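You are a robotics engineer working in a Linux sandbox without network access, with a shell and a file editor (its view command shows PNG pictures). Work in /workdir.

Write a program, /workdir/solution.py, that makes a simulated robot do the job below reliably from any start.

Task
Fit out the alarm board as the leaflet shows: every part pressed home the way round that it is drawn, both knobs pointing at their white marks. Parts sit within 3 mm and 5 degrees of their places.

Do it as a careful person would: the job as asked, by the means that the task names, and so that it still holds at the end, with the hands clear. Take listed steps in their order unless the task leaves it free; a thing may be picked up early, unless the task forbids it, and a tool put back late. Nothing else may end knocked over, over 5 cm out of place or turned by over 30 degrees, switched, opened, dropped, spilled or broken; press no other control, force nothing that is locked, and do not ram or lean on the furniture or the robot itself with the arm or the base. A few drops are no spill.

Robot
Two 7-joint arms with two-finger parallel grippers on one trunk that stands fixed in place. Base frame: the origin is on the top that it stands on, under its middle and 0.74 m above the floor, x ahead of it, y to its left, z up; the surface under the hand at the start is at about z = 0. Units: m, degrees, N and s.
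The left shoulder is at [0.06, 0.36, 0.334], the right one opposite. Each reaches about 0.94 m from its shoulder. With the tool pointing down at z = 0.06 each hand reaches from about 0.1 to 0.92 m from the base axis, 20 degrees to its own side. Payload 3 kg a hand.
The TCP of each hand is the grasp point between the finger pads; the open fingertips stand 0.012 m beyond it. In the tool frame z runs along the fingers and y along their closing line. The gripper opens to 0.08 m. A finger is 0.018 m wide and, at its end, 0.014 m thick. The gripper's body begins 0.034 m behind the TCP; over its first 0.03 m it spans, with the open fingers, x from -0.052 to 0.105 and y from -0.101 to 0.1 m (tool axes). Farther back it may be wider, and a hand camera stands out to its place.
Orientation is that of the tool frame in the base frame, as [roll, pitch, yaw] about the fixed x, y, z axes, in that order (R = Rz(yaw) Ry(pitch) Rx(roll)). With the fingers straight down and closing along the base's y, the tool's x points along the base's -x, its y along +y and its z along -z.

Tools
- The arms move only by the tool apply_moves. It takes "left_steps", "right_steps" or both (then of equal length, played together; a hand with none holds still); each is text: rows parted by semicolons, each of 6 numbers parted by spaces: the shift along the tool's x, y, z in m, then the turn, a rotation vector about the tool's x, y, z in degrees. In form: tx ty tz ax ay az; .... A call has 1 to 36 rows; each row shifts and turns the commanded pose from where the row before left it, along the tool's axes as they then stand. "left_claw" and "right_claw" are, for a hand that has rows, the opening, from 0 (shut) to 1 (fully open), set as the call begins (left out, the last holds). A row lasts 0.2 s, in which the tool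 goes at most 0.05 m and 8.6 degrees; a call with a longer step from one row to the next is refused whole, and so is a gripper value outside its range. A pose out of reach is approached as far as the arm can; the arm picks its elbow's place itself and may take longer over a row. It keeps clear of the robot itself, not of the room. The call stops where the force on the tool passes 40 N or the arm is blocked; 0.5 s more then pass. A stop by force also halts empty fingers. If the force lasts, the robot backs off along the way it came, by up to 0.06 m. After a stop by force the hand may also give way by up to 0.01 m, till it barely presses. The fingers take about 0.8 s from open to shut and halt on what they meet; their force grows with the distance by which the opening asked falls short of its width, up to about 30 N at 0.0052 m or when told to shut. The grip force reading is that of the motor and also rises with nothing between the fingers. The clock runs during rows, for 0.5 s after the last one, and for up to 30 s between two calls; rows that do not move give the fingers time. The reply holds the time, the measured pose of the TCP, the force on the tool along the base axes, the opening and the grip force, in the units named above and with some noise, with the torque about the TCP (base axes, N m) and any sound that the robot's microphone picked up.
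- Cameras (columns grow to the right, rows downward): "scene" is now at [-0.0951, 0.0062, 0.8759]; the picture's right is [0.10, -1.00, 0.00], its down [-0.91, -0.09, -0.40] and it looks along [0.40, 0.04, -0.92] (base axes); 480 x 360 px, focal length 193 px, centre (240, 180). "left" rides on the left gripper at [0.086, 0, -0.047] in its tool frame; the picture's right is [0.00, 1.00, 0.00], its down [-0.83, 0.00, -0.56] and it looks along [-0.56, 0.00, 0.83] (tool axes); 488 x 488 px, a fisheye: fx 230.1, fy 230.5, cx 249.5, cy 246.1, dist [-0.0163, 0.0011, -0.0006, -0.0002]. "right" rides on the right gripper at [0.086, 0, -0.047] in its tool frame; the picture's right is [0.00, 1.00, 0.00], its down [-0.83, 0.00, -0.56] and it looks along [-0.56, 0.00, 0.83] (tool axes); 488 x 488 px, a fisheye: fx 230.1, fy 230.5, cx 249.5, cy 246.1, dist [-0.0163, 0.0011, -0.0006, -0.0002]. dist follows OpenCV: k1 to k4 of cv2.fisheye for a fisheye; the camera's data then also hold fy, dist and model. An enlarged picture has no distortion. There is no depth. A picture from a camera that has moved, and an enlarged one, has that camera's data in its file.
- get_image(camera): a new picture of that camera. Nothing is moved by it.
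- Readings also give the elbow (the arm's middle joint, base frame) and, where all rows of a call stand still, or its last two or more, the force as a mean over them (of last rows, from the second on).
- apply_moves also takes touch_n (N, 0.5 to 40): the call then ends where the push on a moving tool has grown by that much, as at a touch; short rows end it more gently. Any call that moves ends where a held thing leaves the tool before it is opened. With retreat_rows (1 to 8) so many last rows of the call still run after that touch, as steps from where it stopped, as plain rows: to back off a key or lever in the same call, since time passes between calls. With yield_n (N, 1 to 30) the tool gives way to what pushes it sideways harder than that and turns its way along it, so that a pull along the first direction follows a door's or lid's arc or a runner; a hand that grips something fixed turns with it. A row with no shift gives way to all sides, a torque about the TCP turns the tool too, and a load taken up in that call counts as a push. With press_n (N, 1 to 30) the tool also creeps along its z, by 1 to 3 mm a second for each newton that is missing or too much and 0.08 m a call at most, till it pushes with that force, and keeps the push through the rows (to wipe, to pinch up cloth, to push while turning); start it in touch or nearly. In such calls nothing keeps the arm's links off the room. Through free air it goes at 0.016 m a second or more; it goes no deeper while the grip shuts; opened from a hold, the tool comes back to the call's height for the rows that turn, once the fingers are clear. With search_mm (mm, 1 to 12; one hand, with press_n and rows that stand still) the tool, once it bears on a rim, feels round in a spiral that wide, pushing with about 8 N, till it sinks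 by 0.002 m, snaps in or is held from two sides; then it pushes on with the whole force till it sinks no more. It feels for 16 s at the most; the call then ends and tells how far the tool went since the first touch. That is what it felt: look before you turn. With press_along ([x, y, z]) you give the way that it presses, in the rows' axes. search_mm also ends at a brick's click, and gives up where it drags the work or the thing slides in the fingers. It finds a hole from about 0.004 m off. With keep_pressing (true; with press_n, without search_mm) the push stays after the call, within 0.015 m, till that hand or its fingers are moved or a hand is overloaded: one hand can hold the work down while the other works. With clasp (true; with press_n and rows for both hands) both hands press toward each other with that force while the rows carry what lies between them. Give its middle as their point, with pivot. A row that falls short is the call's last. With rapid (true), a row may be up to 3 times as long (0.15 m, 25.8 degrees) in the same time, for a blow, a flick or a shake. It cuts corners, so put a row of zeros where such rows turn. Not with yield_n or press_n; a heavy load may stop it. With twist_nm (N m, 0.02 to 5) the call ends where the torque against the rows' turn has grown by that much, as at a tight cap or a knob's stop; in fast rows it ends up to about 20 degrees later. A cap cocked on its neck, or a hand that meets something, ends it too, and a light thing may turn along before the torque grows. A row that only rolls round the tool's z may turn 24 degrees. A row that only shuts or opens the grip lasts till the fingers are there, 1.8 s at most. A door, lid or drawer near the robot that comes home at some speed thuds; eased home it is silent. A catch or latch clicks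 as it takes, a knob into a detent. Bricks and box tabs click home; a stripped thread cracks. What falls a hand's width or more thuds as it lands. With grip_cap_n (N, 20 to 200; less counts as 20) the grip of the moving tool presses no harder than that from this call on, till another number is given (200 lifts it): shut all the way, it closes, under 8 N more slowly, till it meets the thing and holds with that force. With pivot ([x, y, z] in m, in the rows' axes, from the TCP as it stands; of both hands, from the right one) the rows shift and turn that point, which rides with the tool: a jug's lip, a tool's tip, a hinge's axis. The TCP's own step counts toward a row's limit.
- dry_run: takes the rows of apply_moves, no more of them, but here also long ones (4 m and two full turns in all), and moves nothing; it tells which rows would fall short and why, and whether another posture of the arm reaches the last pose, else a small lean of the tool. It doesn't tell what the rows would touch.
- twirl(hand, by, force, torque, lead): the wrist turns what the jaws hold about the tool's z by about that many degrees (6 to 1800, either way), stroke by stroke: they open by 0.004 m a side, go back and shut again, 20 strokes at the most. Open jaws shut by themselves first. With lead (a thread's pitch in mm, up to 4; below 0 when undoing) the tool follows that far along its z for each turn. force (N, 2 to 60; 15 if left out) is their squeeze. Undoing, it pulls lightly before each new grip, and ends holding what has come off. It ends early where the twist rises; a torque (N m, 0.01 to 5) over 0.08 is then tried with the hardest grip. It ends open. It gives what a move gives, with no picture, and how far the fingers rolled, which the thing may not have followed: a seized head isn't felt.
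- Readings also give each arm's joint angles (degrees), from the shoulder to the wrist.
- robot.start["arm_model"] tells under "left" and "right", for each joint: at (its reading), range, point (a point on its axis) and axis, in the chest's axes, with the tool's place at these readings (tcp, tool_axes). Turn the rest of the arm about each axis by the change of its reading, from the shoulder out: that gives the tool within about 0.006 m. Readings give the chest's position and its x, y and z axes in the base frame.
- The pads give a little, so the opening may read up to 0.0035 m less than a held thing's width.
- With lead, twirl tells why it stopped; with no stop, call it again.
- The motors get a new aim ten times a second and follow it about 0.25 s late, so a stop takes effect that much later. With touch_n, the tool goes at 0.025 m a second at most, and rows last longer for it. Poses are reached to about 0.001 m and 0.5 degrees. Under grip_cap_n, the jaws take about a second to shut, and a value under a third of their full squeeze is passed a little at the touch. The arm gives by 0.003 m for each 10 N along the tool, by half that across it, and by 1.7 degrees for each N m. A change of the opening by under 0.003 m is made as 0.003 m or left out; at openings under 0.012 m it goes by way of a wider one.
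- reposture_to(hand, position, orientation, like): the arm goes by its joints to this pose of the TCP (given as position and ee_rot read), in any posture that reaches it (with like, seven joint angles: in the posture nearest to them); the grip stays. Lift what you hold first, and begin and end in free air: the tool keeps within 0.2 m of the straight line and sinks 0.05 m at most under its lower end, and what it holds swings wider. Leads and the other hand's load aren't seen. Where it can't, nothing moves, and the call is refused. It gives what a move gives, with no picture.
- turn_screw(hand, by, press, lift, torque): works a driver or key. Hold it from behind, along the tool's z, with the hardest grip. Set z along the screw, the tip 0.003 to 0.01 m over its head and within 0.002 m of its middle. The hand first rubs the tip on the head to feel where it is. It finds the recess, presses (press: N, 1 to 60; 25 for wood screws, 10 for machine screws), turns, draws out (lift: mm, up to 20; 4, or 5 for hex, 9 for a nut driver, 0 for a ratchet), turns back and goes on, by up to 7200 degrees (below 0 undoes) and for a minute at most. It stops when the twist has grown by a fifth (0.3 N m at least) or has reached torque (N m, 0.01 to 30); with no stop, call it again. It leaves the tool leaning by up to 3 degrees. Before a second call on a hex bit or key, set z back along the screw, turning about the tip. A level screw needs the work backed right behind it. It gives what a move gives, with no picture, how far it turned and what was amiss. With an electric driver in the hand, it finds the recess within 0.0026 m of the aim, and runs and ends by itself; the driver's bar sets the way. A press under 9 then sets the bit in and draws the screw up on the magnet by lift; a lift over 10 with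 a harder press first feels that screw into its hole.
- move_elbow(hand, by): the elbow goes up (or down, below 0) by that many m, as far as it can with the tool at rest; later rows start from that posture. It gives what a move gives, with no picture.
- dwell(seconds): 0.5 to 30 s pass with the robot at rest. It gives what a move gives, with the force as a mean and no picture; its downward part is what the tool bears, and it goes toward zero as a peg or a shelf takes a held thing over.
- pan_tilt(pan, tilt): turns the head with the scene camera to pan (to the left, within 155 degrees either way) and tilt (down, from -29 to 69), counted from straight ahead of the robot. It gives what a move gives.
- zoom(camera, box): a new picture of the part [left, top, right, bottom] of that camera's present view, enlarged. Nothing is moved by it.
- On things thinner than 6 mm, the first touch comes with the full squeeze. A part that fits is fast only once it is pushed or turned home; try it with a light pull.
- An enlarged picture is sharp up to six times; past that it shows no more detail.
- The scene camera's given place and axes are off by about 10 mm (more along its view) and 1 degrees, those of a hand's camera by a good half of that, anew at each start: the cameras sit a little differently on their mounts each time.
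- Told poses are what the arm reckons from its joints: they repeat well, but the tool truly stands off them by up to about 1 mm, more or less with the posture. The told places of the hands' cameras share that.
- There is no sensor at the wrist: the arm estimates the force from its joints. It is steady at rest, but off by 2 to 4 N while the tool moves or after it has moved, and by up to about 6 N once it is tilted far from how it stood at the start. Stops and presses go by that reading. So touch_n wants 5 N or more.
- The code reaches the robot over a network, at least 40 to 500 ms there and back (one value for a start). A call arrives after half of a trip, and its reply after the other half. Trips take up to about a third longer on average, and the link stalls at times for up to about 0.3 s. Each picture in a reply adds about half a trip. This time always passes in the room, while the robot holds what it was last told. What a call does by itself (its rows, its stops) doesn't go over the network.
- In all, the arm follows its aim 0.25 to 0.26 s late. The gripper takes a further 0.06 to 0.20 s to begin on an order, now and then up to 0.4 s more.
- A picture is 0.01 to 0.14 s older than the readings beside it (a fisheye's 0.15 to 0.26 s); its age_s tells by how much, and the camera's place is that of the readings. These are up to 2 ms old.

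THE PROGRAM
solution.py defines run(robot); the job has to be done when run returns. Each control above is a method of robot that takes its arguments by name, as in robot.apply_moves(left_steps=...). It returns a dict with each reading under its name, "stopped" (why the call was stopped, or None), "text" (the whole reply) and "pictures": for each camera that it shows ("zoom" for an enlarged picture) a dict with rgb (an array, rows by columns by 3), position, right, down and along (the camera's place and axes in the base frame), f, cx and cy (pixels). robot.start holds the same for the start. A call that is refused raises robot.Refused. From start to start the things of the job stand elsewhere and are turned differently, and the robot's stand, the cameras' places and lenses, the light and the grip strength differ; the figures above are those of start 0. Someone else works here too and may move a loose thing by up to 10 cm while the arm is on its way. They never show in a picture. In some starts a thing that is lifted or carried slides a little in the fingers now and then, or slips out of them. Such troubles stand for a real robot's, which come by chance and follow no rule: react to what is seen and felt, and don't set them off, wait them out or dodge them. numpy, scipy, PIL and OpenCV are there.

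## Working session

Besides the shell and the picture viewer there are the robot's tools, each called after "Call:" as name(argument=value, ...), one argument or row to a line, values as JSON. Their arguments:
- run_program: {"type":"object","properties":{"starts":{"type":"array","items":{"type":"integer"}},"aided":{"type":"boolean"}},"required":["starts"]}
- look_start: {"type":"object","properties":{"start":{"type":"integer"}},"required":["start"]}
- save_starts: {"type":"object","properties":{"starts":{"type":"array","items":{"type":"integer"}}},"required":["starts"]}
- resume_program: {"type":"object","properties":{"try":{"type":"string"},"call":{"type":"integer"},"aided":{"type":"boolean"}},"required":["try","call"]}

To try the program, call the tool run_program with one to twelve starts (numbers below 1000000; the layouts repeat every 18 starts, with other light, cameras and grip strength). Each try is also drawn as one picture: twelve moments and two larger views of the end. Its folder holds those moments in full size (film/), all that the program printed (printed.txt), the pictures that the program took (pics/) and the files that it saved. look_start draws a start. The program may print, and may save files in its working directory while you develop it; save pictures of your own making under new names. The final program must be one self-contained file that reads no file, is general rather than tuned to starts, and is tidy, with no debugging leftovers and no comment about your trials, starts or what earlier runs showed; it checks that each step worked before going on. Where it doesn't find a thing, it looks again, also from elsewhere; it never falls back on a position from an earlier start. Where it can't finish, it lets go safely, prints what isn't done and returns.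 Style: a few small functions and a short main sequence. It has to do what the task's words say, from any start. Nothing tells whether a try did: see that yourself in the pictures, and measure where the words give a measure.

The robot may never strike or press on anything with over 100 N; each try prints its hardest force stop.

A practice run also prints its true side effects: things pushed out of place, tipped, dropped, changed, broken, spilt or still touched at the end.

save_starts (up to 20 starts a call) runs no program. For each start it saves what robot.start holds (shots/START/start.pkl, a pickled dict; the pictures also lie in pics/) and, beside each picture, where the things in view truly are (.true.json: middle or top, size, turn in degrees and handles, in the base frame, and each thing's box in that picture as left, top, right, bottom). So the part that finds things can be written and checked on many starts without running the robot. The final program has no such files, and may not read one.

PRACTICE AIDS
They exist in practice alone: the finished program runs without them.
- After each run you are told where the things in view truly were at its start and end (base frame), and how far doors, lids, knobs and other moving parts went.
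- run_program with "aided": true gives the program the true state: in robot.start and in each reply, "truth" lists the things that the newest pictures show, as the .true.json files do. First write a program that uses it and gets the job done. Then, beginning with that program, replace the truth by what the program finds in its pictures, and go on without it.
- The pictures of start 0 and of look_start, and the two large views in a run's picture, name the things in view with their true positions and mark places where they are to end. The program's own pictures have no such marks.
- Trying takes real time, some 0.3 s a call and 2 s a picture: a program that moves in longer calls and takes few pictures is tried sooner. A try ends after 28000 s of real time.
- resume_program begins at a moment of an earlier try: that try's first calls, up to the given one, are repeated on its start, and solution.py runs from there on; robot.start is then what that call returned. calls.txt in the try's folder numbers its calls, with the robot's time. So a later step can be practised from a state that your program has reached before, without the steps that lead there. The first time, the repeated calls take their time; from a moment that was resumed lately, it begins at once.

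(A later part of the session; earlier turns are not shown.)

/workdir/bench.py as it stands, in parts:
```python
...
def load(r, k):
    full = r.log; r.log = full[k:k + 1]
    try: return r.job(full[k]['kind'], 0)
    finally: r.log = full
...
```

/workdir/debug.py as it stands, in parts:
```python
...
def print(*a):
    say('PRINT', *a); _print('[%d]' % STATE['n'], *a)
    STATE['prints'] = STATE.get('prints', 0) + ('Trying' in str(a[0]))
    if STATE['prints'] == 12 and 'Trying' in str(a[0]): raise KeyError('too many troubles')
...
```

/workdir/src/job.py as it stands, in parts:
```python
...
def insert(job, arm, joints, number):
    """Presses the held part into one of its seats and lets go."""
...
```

```bash
cd /workdir && ls runs/032_start305 && ls runs/032_start305/pics | wc -l && ls runs/032_start305/film && head -c 1500 runs/032_start305/calls.txt; df -h /workdir | tail -1; cat rp.py | head -80
```

```text
calls.txt
film
film.png
pics
printed.txt
solution.py
1590
00_0s.png
01_90s.png
02_270s.png
03_673s.png
04_1036s.png
05_1573s.png
06_2381s.png
07_2932s.png
08_3608s.png
09_4446s.png
10_5464s.png
11_6431s.png
1 1.1 s apply_moves
2 3.0 s reposture_to
3 5.4 s reposture_to
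4 6.8 s reposture_to
5 8.2 s apply_moves
6 9.7 s reposture_to
7 11.1 s reposture_to
8 12.8 s pan_tilt
9 13.1 s get_image
10 13.5 s zoom
11 13.9 s zoom
12 18.5 s reposture_to
13 20.7 s reposture_to
14 22.4 s reposture_to
15 24.1 s reposture_to
16 25.4 s dwell
17 25.7 s zoom
18 29.4 s reposture_to
19 31.6 s reposture_to
20 33.7 s reposture_to
21 35.0 s dwell
22 35.3 s zoom
23 38.9 s reposture_to
24 41.2 s reposture_to
25 43.5 s reposture_to
26 44.9 s dwell
27 45.2 s zoom
28 48.4 s reposture_to
29 50.3 s reposture_to
30 51.6 s dwell
31 51.9 s zoom
32 55.7 s reposture_to
33 58.1 s reposture_to
34 60.4 s reposture_to
35 61.7 s dwell
36 62.0 s zoom
37 65.3 s reposture_to
38 67.1 s reposture_to
39 68.7 s reposture_to
40 70.2 s reposture_to
41 72.5 s reposture_to
42 74.6 s reposture_to
43 76.8 s reposture_to
44 78.0 s dwell
45 78.3 s zoom
46 81.8 s reposture_to
47 83.1 s dwell
48 83.4 s zoom
49 87.2 s reposture_to
50 89.6 s reposture_to
51 91.9 s reposture_to
52 94.2 s reposture_to
53 95.5 s dwell
54 95.8 s zoom
55 99.5 s reposture_to
56 101.8 s reposture_to
57 103.0 s dwell
58 103.3 s zoom
59 107.3 s reposture_to
60 109.6 s reposture_to
61 110.9 s dwell
62 111.2 s zoom
63 115.3 s reposture_to
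64 117.9 s reposture_to
65 120.3 s reposture_to
66 120.7 s zoom
67 122.0 s zoom
68 122.5 s zoom
69 125.1 s zoom
70 125.6 s zoom
71 126.1 s zoom
72 126.5 s zoom
73 126.9 s zoom
74 127.4 s zoom
75 127.8 s zoom
76 128.2 s zoom
77 149.9 /dev/vda        252G  8.9G   73G  11% /
"""replay helpers on a run's log.pkl"""
import pickle, glob, sys, numpy as np, cv2
sys.path.insert(0, 'src')
from job import *
np.set_printoptions(precision=2, suppress=True, linewidth=200)
def fmt(T): return '%s%s' % (T[:3, 3] * 1e3, np.degrees(rotvec(T)))
class Run:
    def __init__(s, name):
        s.dir = sorted(glob.glob('runs/%s*' % name))[0]; d = pickle.load(open(s.dir + '/log.pkl', 'rb')); s.__dict__.update(d)
        s.ground = cv2.imdecode(d['ground'], -1).astype(np.float32) / 1000
    def entries(s, kind, lo=0, hi=1e9): return [e for e in s.log if e['kind'] == kind and lo <= e['call'] <= hi]
    def view(s, e):
        if e['kind'] == 'scene':
            T = e['pose']; v = View(dict(rgb=cv2.imdecode(e['jpg'], 1)[..., ::-1], position=T[:3, 3], right=T[:3, 0], down=T[:3, 1], along=T[:3, 2], f=e['f'], cx=e['middle'][0] + .5, cy=e['middle'][1] + .5), .95)
            v.raw = cv2.imdecode(e['jpg'], 1)[..., ::-1].astype(np.float32); return v.balance(e['colour'])
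        fingers = [(FINGER, e['tool'] @ turn('z', w) @ shift(0, e['width'] / 2)) for w in (0, 180)]
        v = View(dict(e['pic'], rgb=cv2.imdecode(e['png'], 1)), e['depth'], e['tool'], fingers).correct(e['correction'])
        return v.balance(e['colour']) if e['colour'] is not None else v
    def views(s, call, n=1): return [s.view(e) for e in s.entries('picture', 0, call)[-n:]]
    def job(s, kind, call):
        e = s.entries(kind, call)[0]; st = e['state']
        class R: start = s.start; Refused = Exception
        j = Job.__new__(Job); j.robot = R; j.world = World(); j.arms = [Arm(R, x) for x in ('left', 'right')]; j.setbacks = []
        j.active = None if st['active'] is None else j.arms[st['active']]; j.world.ground = s.ground
        for sh, T in zip((LEAFLET, BOARD, *TRAYS), st['fixtures']): j.world.fixtures[sh] = T
        for p, (T, pl) in zip(j.world.parts, st['parts']): p.pose = T; p.plugged = pl if isinstance(pl, np.ndarray) else None
        for a, row in zip(j.arms, st['arms']):
            a.correction, a.table_colour, a.joints, a.pose, a.width, k, a.held = row; a.part = None if k is None else j.world.parts[k]
        return j, (None if e['part'] is None else j.world.parts[e['part']])
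def draw(v, things, others=(), crop=None, size=420, gain=1.0):
    im = (v.raw * gain).clip(0, 255).astype(np.uint8)[..., ::-1].copy()
    if crop is not None:
        c = v.pixels(crop[0]); r = crop[1] * v.scale; k = size / (2 * r)
    else: c = v.size / 2; k = size / v.size.max()
    M = np.array([[k, 0, size / 2 - k * c[0]], [0, k, size / 2 - k * c[1]]]); im = cv2.warpAffine(im, M, (size, size), flags=cv2.INTER_CUBIC)
    for sh, T in things:
        _, px, _, col, _ = outline(sh, T, v, others)
        for p, cc in zip(px @ M[:, :2].T + M[:, 2], col): cv2.circle(im, tuple(int(x * 16) for x in p), 14, (255, 0, 255) if cc[0] != cc[1] else (255, 255, 0), -1, cv2.LINE_AA, 4)
    return im
def sheet(ims, name='tmp/o.png', cols=3):
    while len(ims) % cols: ims = ims + [np.zeros_like(ims[0])]
    cv2.imwrite(name, np.vstack([np.hstack(ims[i:i + cols]) for i in range(0, len(ims), cols)]))
```

View /workdir/runs/032_start305/film.png

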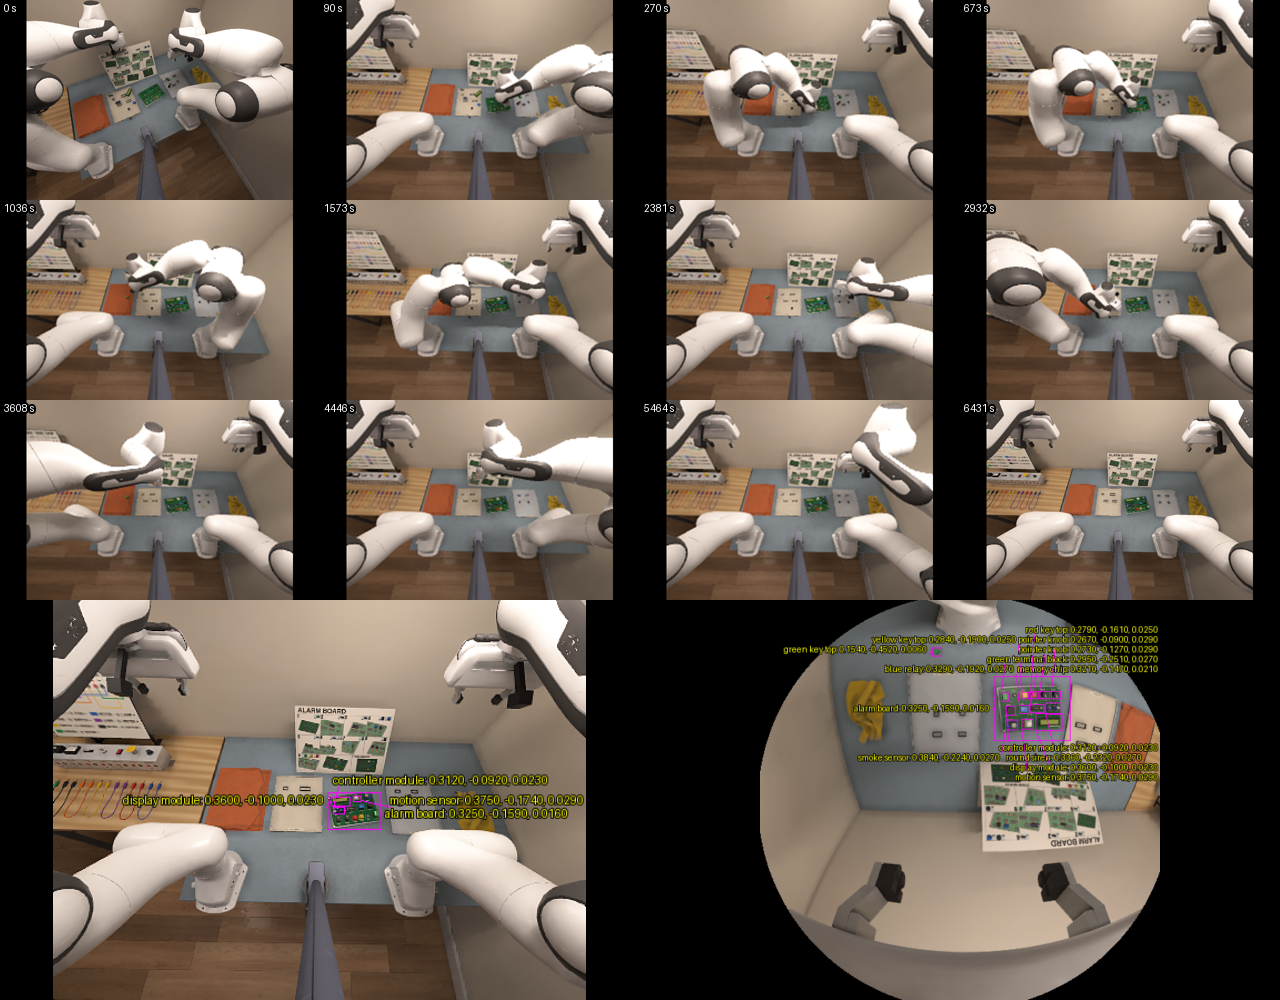

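```bash
cd /workdir && ls runs/032_start305/pics | sed -n '1,6p;800,806p' && cat runs/032_start305/pics/$(ls runs/032_start305/pics | grep json | sed -n 400p) && grep -v -E "reposture_to$|zoom$|dwell$|apply_moves$" runs/032_start305/calls.txt | head -20; cat src/debug.py 2>/dev/null | head -120 || ls
```

```text
000_left.json
000_left.png
000_right.json
000_right.png
000_scene.json
000_scene.png
2553_zoom.png
2557_zoom.json
2557_zoom.png
2562_zoom.json
2562_zoom.png
2563_zoom.json
2563_zoom.png
{"position": [0.3586, -0.1262, 0.1373], "right": [-0.8656, -0.5008, 0.0028], "down": [-0.4125, 0.7161, 0.5632], "along": [-0.284, 0.4863, -0.8263], "f": 605.9, "cx": 212.5, "cy": 302.5, "age_s": 0.179}8 12.8 s pan_tilt
9 13.1 s get_image
```

```bash
cd /workdir && ls . src && for d in runs/032_start30[0-46-9] runs/032_start31*; do rm -rf $d/pics; done; nproc; free -g
```

```text
.:
__pycache__
base.py
bench.py
build.sh
cat.py
debug.py
drops.py
ed.py
exp4.py
exp5.py
exp6.py
exp7.py
exp8.py
exp9.py
mem.py
mont.py
old
pics
psim.py
rp.py
runs
shots
solution.py
src
start0
stat1.py
stat2.py
stat3.py
t11.py
t12.py
t13.py
t14.py
t15.py
t16.py
t17.py
t20.py
t21.py
t22.py
t23.py
t24.py
t25.py
t26.py
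t27.py
t28.py
t30.py
t31.py
t32.py
t33.py
t34.py
t35.py
t36.py
t37.py
t38.py
t39.py
t40.py
t41.py
t9.py
tmp
tools.py
tr.sh
trace.txt

src:
arm.py
fit.py
geo.py
job.py
kinem.py
look.py
models.py
plan.py
search.py
shape.py
view.py
world.py
2
               total        used        free      shared  buff/cache   available
Mem:               3           0           3           0           0           3
Swap:              0           0           0
```

```bash
cd /workdir && cat debug.py && python3 - <<'E'
import glob, json, numpy as np, re
d='runs/032_start305'
T={int(l.split()[0]):float(l.split()[1]) for l in open(d+'/calls.txt') if l[0].isdigit()}
fs=sorted(glob.glob(d+'/pics/*_zoom.json'), key=lambda f:int(f.split('/')[-1].split('_')[0]))
print(len(fs))
out=[]
for f in fs:
    n=int(f.split('/')[-1].split('_')[0]); j=json.load(open(f)); p=np.array(j['position']); a=np.array(j['along'])
    if p[2]>0.7:
        if not out or not out[-1].endswith('scene'): out.append('%d scene'%n)
        continue
    s=p+a*(0.015-p[2])/a[2]
    if n>640 and n<1800: out.append('%d(%d)[%d,%d,h%d]'%(n,T.get(n,0),s[0]*1e3,s[1]*1e3,p[2]*1e3))
print(' '.join(out))
E
```

```text
# ---- development only
import re, pickle, time, traceback
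np.set_printoptions(precision=1, suppress=True, linewidth=200)
LOG = []; TRUTH = {}; STATE = {'robot': None, 'n': 0, 'job': None}; LINES = []
def say(*a):
    r = STATE.get('last') or {}
    LINES.append(re.sub(r'np\.[a-z0-9]+\(([^)]*)\)', r'\1', '[%d] ' % STATE['n'] + ' '.join(str(x) for x in a)).replace('array(', '').replace('\'', '').replace('  ', ' ')); open('trace.txt', 'w').write('\n'.join(LINES) + '\n')
_print = print
def print(*a):
    say('PRINT', *a); _print('[%d]' % STATE['n'], *a)
    STATE['prints'] = STATE.get('prints', 0) + ('Trying' in str(a[0]))
    if STATE['prints'] == 12 and 'Trying' in str(a[0]): raise KeyError('too many troubles')
def fmt(T): return '%s%s' % (T[:3, 3] * 1e3, np.degrees(rotvec(T)))
class Spy:
    def __init__(s, robot): s.r = robot; s.start = robot.start; s.Refused = robot.Refused
    def __getattr__(s, name):
        def call(**k):
            STATE['n'] += 1
            try: r = getattr(s.r, name)(**k)
            except s.Refused as e: say('  REFUSED', name, str(e)[:200], k.get('position')); raise
            if 'clock' in r: STATE['last'] = r
            if r.get('stopped') or r.get('heard') or 'press_n' in k or 'touch_n' in k or 'short' in r['text'][:300]:
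                h = 'left' if 'left_steps' in k or k.get('hand') == 'left' else 'right'
                say('  ', name, {a: b for a, b in k.items() if a in ('press_n', 'touch_n', 'search_mm')}, 'z %.1f' % (r[h + '_position'][2] * 1e3), 'F', r[h + '_contact_force'], r.get('heard') or '', str(r.get('stopped') or '')[:130])
            t = r.get('truth'); t = t.get('things', []) if isinstance(t, dict) else t or []
            for x in t: TRUTH[x['name']] = x
            if name == 'zoom': STATE['pic'] = dict(r['pictures']['zoom'], truth=t, call=STATE['n'])
            return r
        return call
def snapshot(job):
    return dict(fixtures=[job.world.fixtures.get(s) for s in (LEAFLET, BOARD, *TRAYS)], parts=[(p.pose, p.plugged) for p in job.world.parts],
                arms=[(a.correction, a.table_colour, a.joints, a.pose, a.width, a.part and job.world.parts.index(a.part), a.held) for a in job.arms],
                active=job.active and job.arms.index(job.active))
def wrap(name, after=None):
    f = globals()[name]
    def g(*a, **k):
        t = time.process_time(); n0 = len(LOG)
        if STATE['job'] and name in ('settle', 'check_hold', 'choose_grasp', 'choose_pinch', 'choose_seat', 'choose_rest', 'is_home', 'find_parts'):
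            LOG.append(dict(kind=name, call=STATE['n'], part=next((STATE['job'].world.parts.index(x) for x in a if isinstance(x, Part)), None), state=snapshot(STATE['job'])))
        try: r = f(*a, **k)
        except Trouble as e: say(name, 'TROUBLE', e); raise
        if after: say(name, after(r, *a), '%.0fs' % (time.process_time() - t))
        return r
    globals()[name] = g
_pic = Arm.picture
def _picture(s, point, radius):
    before = s.pose.copy(); v = _pic(s, point, radius); p = STATE['pic']
    LOG.append(dict(kind='picture', side=s.side, png=cv2.imencode('.png', p['rgb'])[1], pic={k: x for k, x in p.items() if k != 'rgb'}, depth=v.f / v.scale, tool=v.tool, width=s.width, correction=s.correction, colour=s.table_colour, point=point, radius=radius, before=before, call=STATE['n']))
    return v
Arm.picture = _picture
_hp = Head.picture
def _head(s, points, zoom):
    v = _hp(s, points, zoom)
    LOG.append(dict(kind='scene', jpg=cv2.imencode('.jpg', v.raw.astype(np.uint8)[..., ::-1], [cv2.IMWRITE_JPEG_QUALITY, 97, cv2.IMWRITE_JPEG_SAMPLING_FACTOR, cv2.IMWRITE_JPEG_SAMPLING_FACTOR_444])[1], f=v.f, middle=v.middle, pose=v.pose, colour=s.table_colour, zoom=zoom, call=STATE['n']))
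    return v
Head.picture = _head
_fit = fit; SHARES = []
def fit(*a, **k):
    r = _fit(*a, **k); SHARES.append(int(r[1] * 100)); return r
def shares(n=12):
    out = SHARES[-n:]; SHARES.clear(); return out
_arrive = Arm.arrive
def _arr(s, target, **k):
    try: _arrive(s, target, **k)
    finally:
        e = inverse(target) @ s.pose
        if np.linalg.norm(e[:3, 3]) > 0.0005 or angle(e) > 0.5: say('   arrive off', fmt(e), np.degrees(s.joints).round())
Arm.arrive = _arr
wrap('sight_board', lambda r, v, g: (shares(), r is not None and fmt(inverse(g) @ r)))
wrap('calibrate_hand', lambda r, job, arm: (arm.side, fmt(arm.correction), fmt(job.world.fixtures[BOARD])))
wrap('overview', lambda r, job: (shares(), [fmt(job.world.fixtures[s]) for s in (LEAFLET, BOARD, *TRAYS)], 'walls', np.argmax(job.world.ground[:, 1100] > 1) - 300, np.argmin(job.world.ground[500] > 1) - 1100))
wrap('find_parts', lambda r, w, v, parts: (shares(0)[:0], ' '.join('%s%s' % (p.name[:3], 'None' if p.pose is None else (p.middle * 1e3).round().astype(int)) for p in parts)))
wrap('refit', lambda r, w, s, v, b: ('board' if s is BOARD else 'tray', shares(), r is not None and fmt(r)))
wrap('settle', lambda r, w, p, v, *g: (p.name, r, shares(), p.pose is not None and (p.middle * 1e3, 'up', p.pose[2, :3].round(2).tolist(), 'yaw %.1f' % np.degrees(np.arctan2(p.pose[1, 0], p.pose[0, 0])))))
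wrap('locate', lambda r, w, p, *a: ('%.2f' % r[0], apply(r[1], p.shape.centre) * 1e3))
wrap('comb', lambda r, job, p: (p.name, p.pose is not None))
wrap('inspect', lambda r, job: [p.name for p in job.world.parts if not p.done])
wrap('choose_drag', lambda r, job, p: r and (r[0].side, np.degrees(r[1]).round(), r[2][:3, 3] * 1e3, 'slant %.0f' % slant(r[2]), r[3][:3, 3] * 1e3))
wrap('choose_grasp', lambda r, job, p: r and (r[0].side, 'q', np.degrees(r[1]).round(), 'tip', (r[2] @ [0, 0, .012, 1])[:3] * 1e3, 'in-part %.0f' % slant(r[2]), 'world %.0f' % slant(p.pose @ r[2]), 'w %.1f' % (r[3] * 1e3)))
wrap('choose_pinch', lambda r, job, p: r and (r[0].side, 'q', np.degrees(r[1]).round(), 'tip', (r[2] @ [0, 0, .012, 1])[:3] * 1e3, 'y', r[2][:3, 1].round(2).tolist(), 'world %.0f' % slant(p.pose @ r[2]), 'w %.1f' % (r[3] * 1e3)))
wrap('take_hold', lambda r, job, p, *a: (shares(), 'width %.1f' % (r.width * 1e3)))
wrap('check_hold', lambda r, job, arm, *a: (r, shares(), fmt(arm.held @ inverse(LOG[-2]['state']['arms'][job.arms.index(arm)][6])), 'w %.1f' % (arm.width * 1e3)))
wrap('choose_seat', lambda r, job, arm: r and (np.degrees(r[0]).round(), r[1]))
_lu = line_up
def line_up(*a):
    STATE['home'] = _lu(*a); return STATE['home']
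_press = Arm.press
def _pr(s, f, **k):
    r = _press(s, f, **k)
    if STATE.get('home') is not None: say('   pressed', s.part.snapped, s.part.name, 'tool-home', fmt(inverse(STATE['home']) @ s.pose), 'F', np.array(STATE['last'][s.side + '_contact_force']) @ s.pose[:3, :3], 'w %.1f' % (s.width * 1e3))
    return r
Arm.press = _pr
wrap('choose_rest', lambda r, job, arm: (np.degrees(r[0]).round(), r[1][:3, 3] * 1e3, 'slant %.0f' % slant(r[1]), 'up %.0f' % slant(r[1] @ arm.held @ DOWN)))
wrap('is_home', lambda r, w, p, v: (p.name, r, shares(), p.pose is not None and np.array(w.misfit(p)) * [1e3, 1e3, 1, 1]))
_advance = advance
def advance(job, part):
    STATE['home'] = None; say('=====', part.name); return _advance(job, part)
_init = Job.__init__
def _job(s, robot): STATE['job'] = s; _init(s, robot)
Job.__init__ = _job
_run = run
def run(robot):
    t = time.time()
    try: _run(Spy(robot))
    except Exception: say(traceback.format_exc()); _print(traceback.format_exc()[-500:])
    finally:
        job = STATE['job']
            b = TRUTH['alarm board']; B = shift(*b['centre'][:2]) @ turn('z', b['yaw'])
            say('truth', [(n[:8], (apply(inverse(B), x['centre']) * 1e3).round().astype(int).tolist(), (x.get('yaw', 0) - b['yaw'] + 180) % 360 - 180) for n, x in TRUTH.items() if 'key' in n or 'siren' in n or 'relay' in n])
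        pickle.dump(dict(log=LOG, truth=TRUTH, start={k: v for k, v in robot.start.items() if k != 'truth'}, ground=cv2.imencode('.png', (job.world.ground * 1000).astype(np.uint16))[1]), open('log.pkl', 'wb'))
791
12 scene 643(1250)[291,-271,h127] 648(1259)[279,-267,h96] 654 scene 671(1324)[209,-558,h224] 675(1331)[304,-167,h193] 680(1339)[347,-162,h193] 690(1377)[199,-339,h225] 700(1397)[273,-331,h225] 704(1402)[313,-260,h127] 709(1413)[320,-271,h127] 714(1435)[325,-261,h127] 720 scene 736(1483)[211,-560,h225] 740(1491)[304,-166,h193] 746(1502)[347,-162,h192] 755(1547)[200,-338,h224] 765(1556)[273,-331,h224] 769(1566)[313,-259,h126] 775(1577)[319,-271,h126] 779(1584)[324,-261,h127] 785 scene 801(1642)[209,-560,h224] 806(1651)[291,-271,h126] 811(1659)[279,-267,h127] 815(1666)[288,-263,h126] 821 scene 838(1745)[210,-560,h225] 842(1749)[304,-167,h192] 847(1751)[347,-162,h193] 856(1773)[199,-338,h224] 866(1810)[272,-331,h225] 877(1833)[452,-473,h224] 881(1839)[449,-328,h224] 887(1850)[16,-300,h281] 893(1858)[124,-437,h71] 896(1864)[167,-413,h89] 900(1874)[101,-468,h87] 905 scene 921(1938)[208,-561,h225] 925(1940)[304,-166,h193] 930(1951)[348,-162,h193] 939(1965)[200,-341,h225] 950(2006)[273,-331,h225] 960(2026)[451,-474,h225] 964(2035)[449,-329,h224] 970(2044)[17,-298,h280] 974(2050)[141,-437,h67] 977(2054)[-151,-392,h151] 980(2063)[162,-423,h83] 987 scene 1003(2106)[209,-560,h225] 1007(2111)[304,-166,h192] 1012(2121)[347,-163,h192] 1021(2141)[200,-338,h225] 1031(2158)[273,-331,h225] 1042(2173)[452,-473,h225] 1046(2180)[449,-330,h224] 1052(2192)[17,-299,h280] 1058(2202)[270,-645,h224] 1067(2258)[289,-169,h225] 1076(2264)[449,-648,h224] 1081(2277)[-10,-544,h225] 1086(2287)[449,-149,h225] 1096(2324)[187,-145,h183] 1105(2343)[613,-479,h224] 1108(2348)[619,-320,h280] 1112(2353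)[612,-644,h224] 1118(2365)[279,13,h224] 1121(2369)[439,14,h224] 1125(2376)[379,-123,h127] 1129(2386)[390,-120,h127] 1134(2396)[382,-130,h96] 1138 scene 1155(2433)[209,-560,h225] 1159(2440)[304,-166,h193] 1164(2450)[347,-162,h193] 1173(2467)[200,-339,h224] 1183(2484)[273,-331,h225] 1193(2499)[452,-473,h224] 1197(2506)[448,-328,h224] 1204(2520)[17,-300,h280] 1210(2545)[270,-647,h224] 1219(2582)[289,-169,h225] 1228(2594)[449,-648,h224] 1233(2601)[228,-518,h225] 1239(2614)[449,-149,h224] 1248(2647)[187,-144,h183] 1257(2665)[611,-484,h225] 1260(2670)[531,-320,h183] 1264(2677)[612,-644,h224] 1270(2686)[284,12,h224] 1274(2693)[439,14,h225] 1278(2702)[378,-125,h129] 1282(2710)[388,-117,h128] 1286(2719)[388,-131,h128] 1290 scene 1306(2752)[207,-561,h225] 1310(2758)[304,-167,h193] 1315(2769)[347,-162,h193] 1325(2785)[201,-340,h225] 1335(2804)[273,-331,h224] 1345(2821)[452,-473,h224] 1349(2828)[450,-329,h224] 1355(2838)[17,-299,h281] 1361(2850)[271,-645,h224] 1370(2893)[289,-169,h224] 1379(2905)[449,-648,h224] 1384(2907)[229,-519,h224] 1390(2921)[448,-149,h224] 1400(2947)[187,-145,h183] 1409(2962)[612,-484,h225] 1413(2969)[578,-384,h183] 1417(2973)[612,-644,h224] 1423(2979)[279,13,h224] 1426(2985)[438,14,h225] 1430(2991)[367,-63,h128] 1436(3001)[379,-67,h128] 1442(3019)[371,-56,h97] 1448(3029)[326,-121,h149] 1452 scene 1467(3061)[290,51,h133] 1473(3072)[273,66,h133] 1480(3083)[272,58,h123] 1486(3091)[270,58,h124] 1490(3093)[266,-94,h138] 1492(3093)[266,-94,h138] 1495(3103)[288,-75,h96] 1497(3107)[288,-75,h96] 1505(3123)[267,-92,h135] 1509(3131)[263,-116,h150] 1513(3138)[246,-102,h128] 1518(3144)[265,-92,h140] 1526(3158)[265,-92,h142] 1530(3166)[210,69,h131] 1542(3188)[207,85,h130] 1547(3208)[215,83,h138] 1553(3217)[213,82,h139] 1561 scene 1576(3251)[285,21,h135] 1581(3259)[267,37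,h135] 1592(3278)[322,12,h170] 1598(3296)[319,9,h171] 1603(3304)[295,-10,h72] 1614(3323)[301,25,h134] 1619(3339)[279,19,h134] 1630(3354)[281,28,h123] 1636(3365)[280,28,h124] 1641(3377)[274,-132,h138] 1643(3381)[274,-132,h138] 1646(3387)[298,-148,h96] 1648(3390)[298,-148,h96] 1657(3406)[276,-133,h131] 1664(3435)[296,-130,h150] 1670(3444)[255,-117,h150] 1676(3455)[272,-130,h139] 1684(3469)[271,-128,h140] 1688(3476)[251,-130,h128] 1694(3485)[254,-117,h150] 1700(3498)[272,-130,h139] 1708(3511)[272,-130,h139] 1712(3515)[252,-131,h128] 1718(3522)[254,-118,h150] 1722(3530)[137,-362,h166] 1733(3550)[73,-347,h96] 1736(3555)[168,-484,h65] 1743(3573)[166,-464,h161] 1749(3582)[165,-465,h161] 1754(3590)[288,-333,h165] 1769(3615)[318,-364,h132] 1773(3624)[335,-340,h110] 1778(3636)[300,-348,h122] 1784(3645)[301,-349,h121] 1788(3651)[278,-160,h136] 1790(3653)[278,-160,h136] 1793(3657)[272,-132,h93] 1795(3659)[272,-132,h93] 2021 scene
```

```bash
cd /workdir && cat > sh305.py <<'E'
import glob, json, numpy as np, cv2
D='runs/032_start305/pics/'
def load(n):
    f=glob.glob(D+'%03d_zoom.png'%n)[0]; return cv2.imread(f), json.load(open(f[:-3]+'json'))
def nums(lo,hi,scene=False):
    ns=sorted(int(f.split('/')[-1].split('_')[0]) for f in glob.glob(D+'*_zoom.json'))
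    return [n for n in ns if lo<=n<=hi and (load(n)[1]['position'][2]>0.7)==scene]
def sheet(ns,cols=5,size=300,name='tmp/o.png'):
    ims=[]
    for n in ns:
        im=cv2.resize(load(n)[0],(size,size),interpolation=cv2.INTER_AREA); cv2.putText(im,str(n),(3,16),0,.55,(0,255,255),2); ims.append(im)
    while len(ims)%cols: ims.append(np.zeros_like(ims[0]))
    cv2.imwrite(name,np.vstack([np.hstack(ims[i:i+cols]) for i in range(0,len(ims),cols)]))
E
python3 - <<'E'
import sys; sys.path.insert(0,'.')
from sh305 import *
print(nums(500,720)); sheet(nums(540,716)[-25:],5,280)
E
```

```text
[501, 506, 518, 524, 530, 536, 546, 557, 565, 571, 599, 604, 608, 632, 636, 643, 648, 671, 675, 680, 690, 700, 704, 709, 714]
```

View /workdir/tmp/o.png

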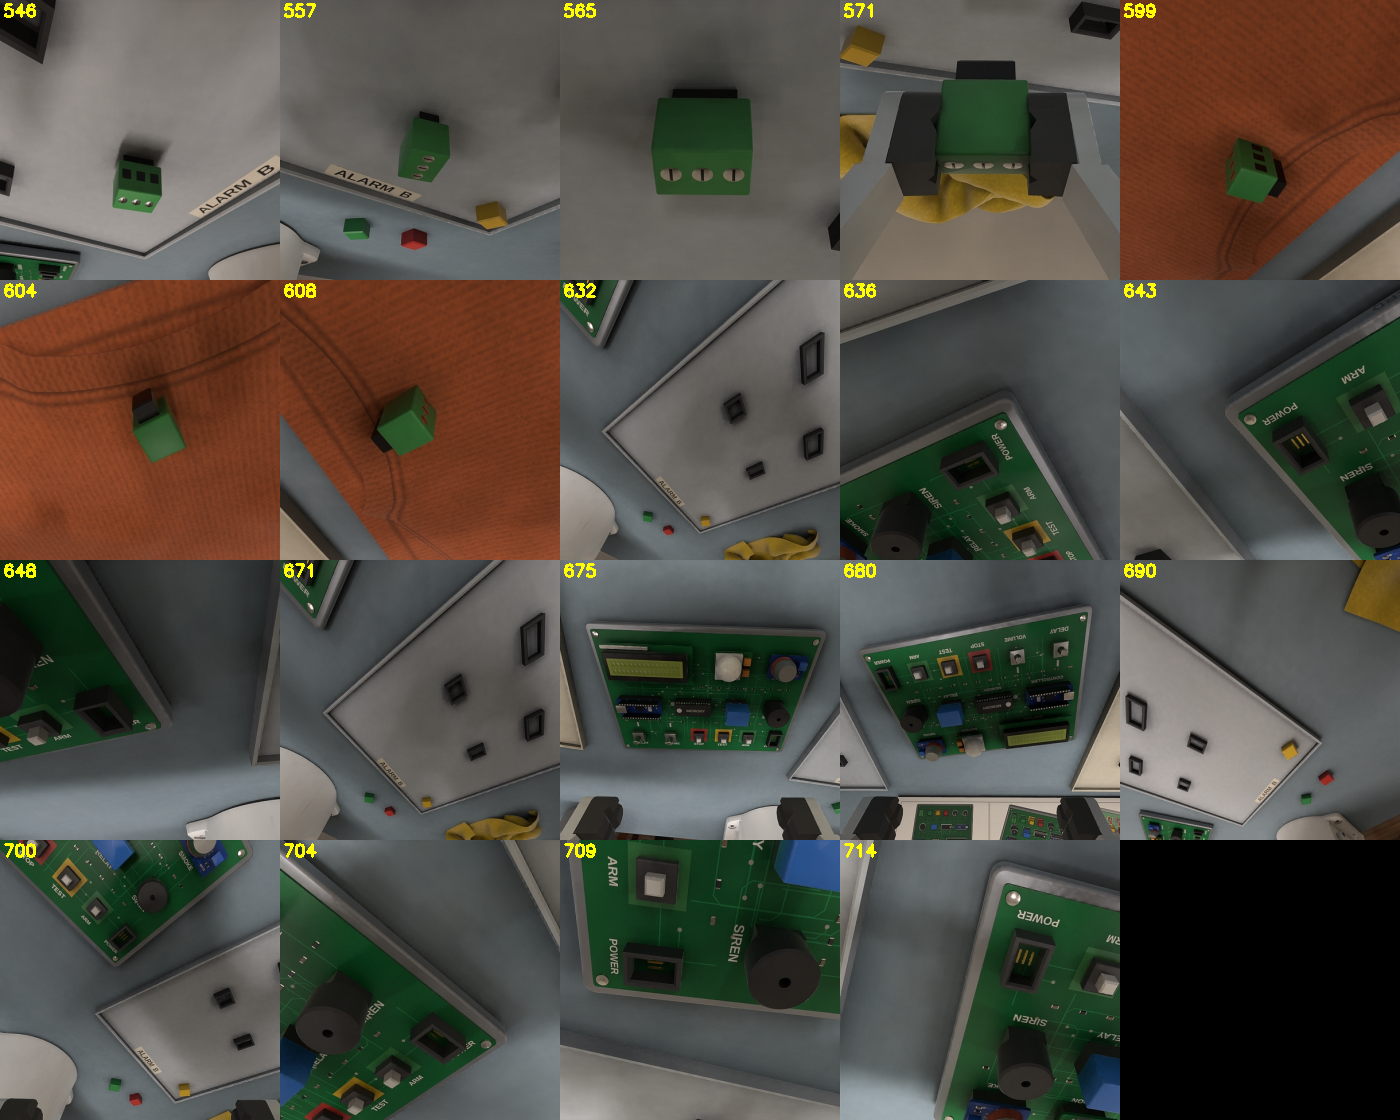

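```bash
cd /workdir && sed -n '571,632p' runs/032_start305/calls.txt | tr '\n' ';'; python3 - <<'E'
import sys; sys.path.insert(0,'.')
from sh305 import *
a=nums(1085,1140); b=nums(1420,1560); print(a,b); sheet(a[-5:]+b+nums(1790,1830)[:3],6,240)
E
```

```text
571 1061.8 s reposture_to;572 1064.2 s reposture_to;573 1065.9 s reposture_to;574 1068.0 s reposture_to;575 1069.2 s dwell;576 1069.5 s zoom;577 1075.4 s reposture_to;578 1078.8 s reposture_to;579 1080.1 s dwell;580 1080.4 s zoom;581 1083.4 s reposture_to;582 1085.9 s reposture_to;583 1088.3 s reposture_to;584 1090.7 s reposture_to;585 1092.0 s dwell;586 1092.3 s zoom;587 1111.4 s reposture_to;588 1113.8 s reposture_to;589 1116.2 s reposture_to;590 1117.5 s dwell;591 1117.8 s zoom;592 1139.8 s reposture_to;593 1142.3 s reposture_to;594 1144.0 s reposture_to;595 1145.5 s reposture_to;596 1147.0 s reposture_to;597 1147.3 s zoom;598 1147.8 s zoom;599 1150.2 s zoom;600 1150.7 s zoom;601 1151.1 s zoom;602 1151.6 s zoom;603 1152.0 s zoom;604 1152.5 s zoom;605 1152.9 s zoom;606 1153.3 s zoom;607 1161.6 s reposture_to;608 1163.0 s reposture_to;609 1164.8 s reposture_to;610 1166.5 s reposture_to;611 1168.5 s reposture_to;612 1170.0 s dwell;613 1170.3 s zoom;614 1175.0 s reposture_to;615 1176.6 s reposture_to;616 1177.9 s dwell;617 1178.2 s zoom;618 1181.2 s reposture_to;619 1183.5 s reposture_to;620 1185.8 s reposture_to;621 1187.1 s dwell;622 1187.4 s zoom;623 1211.9 s reposture_to;624 1213.6 s reposture_to;625 1215.1 s reposture_to;626 1216.6 s reposture_to;627 1219.1 s reposture_to;628 1221.3 s reposture_to;629 1223.6 s reposture_to;630 1224.9 s dwell;631 1225.2 s zoom;632 1229.8 s reposture_to;[1086, 1096, 1105, 1108, 1112, 1118, 1121, 1125, 1129, 1134] [1423, 1426, 1430, 1436, 1442, 1448, 1467, 1473, 1480, 1486, 1490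, 1492, 1495, 1497, 1505, 1509, 1513, 1518, 1526, 1530, 1542, 1547, 1553]
```

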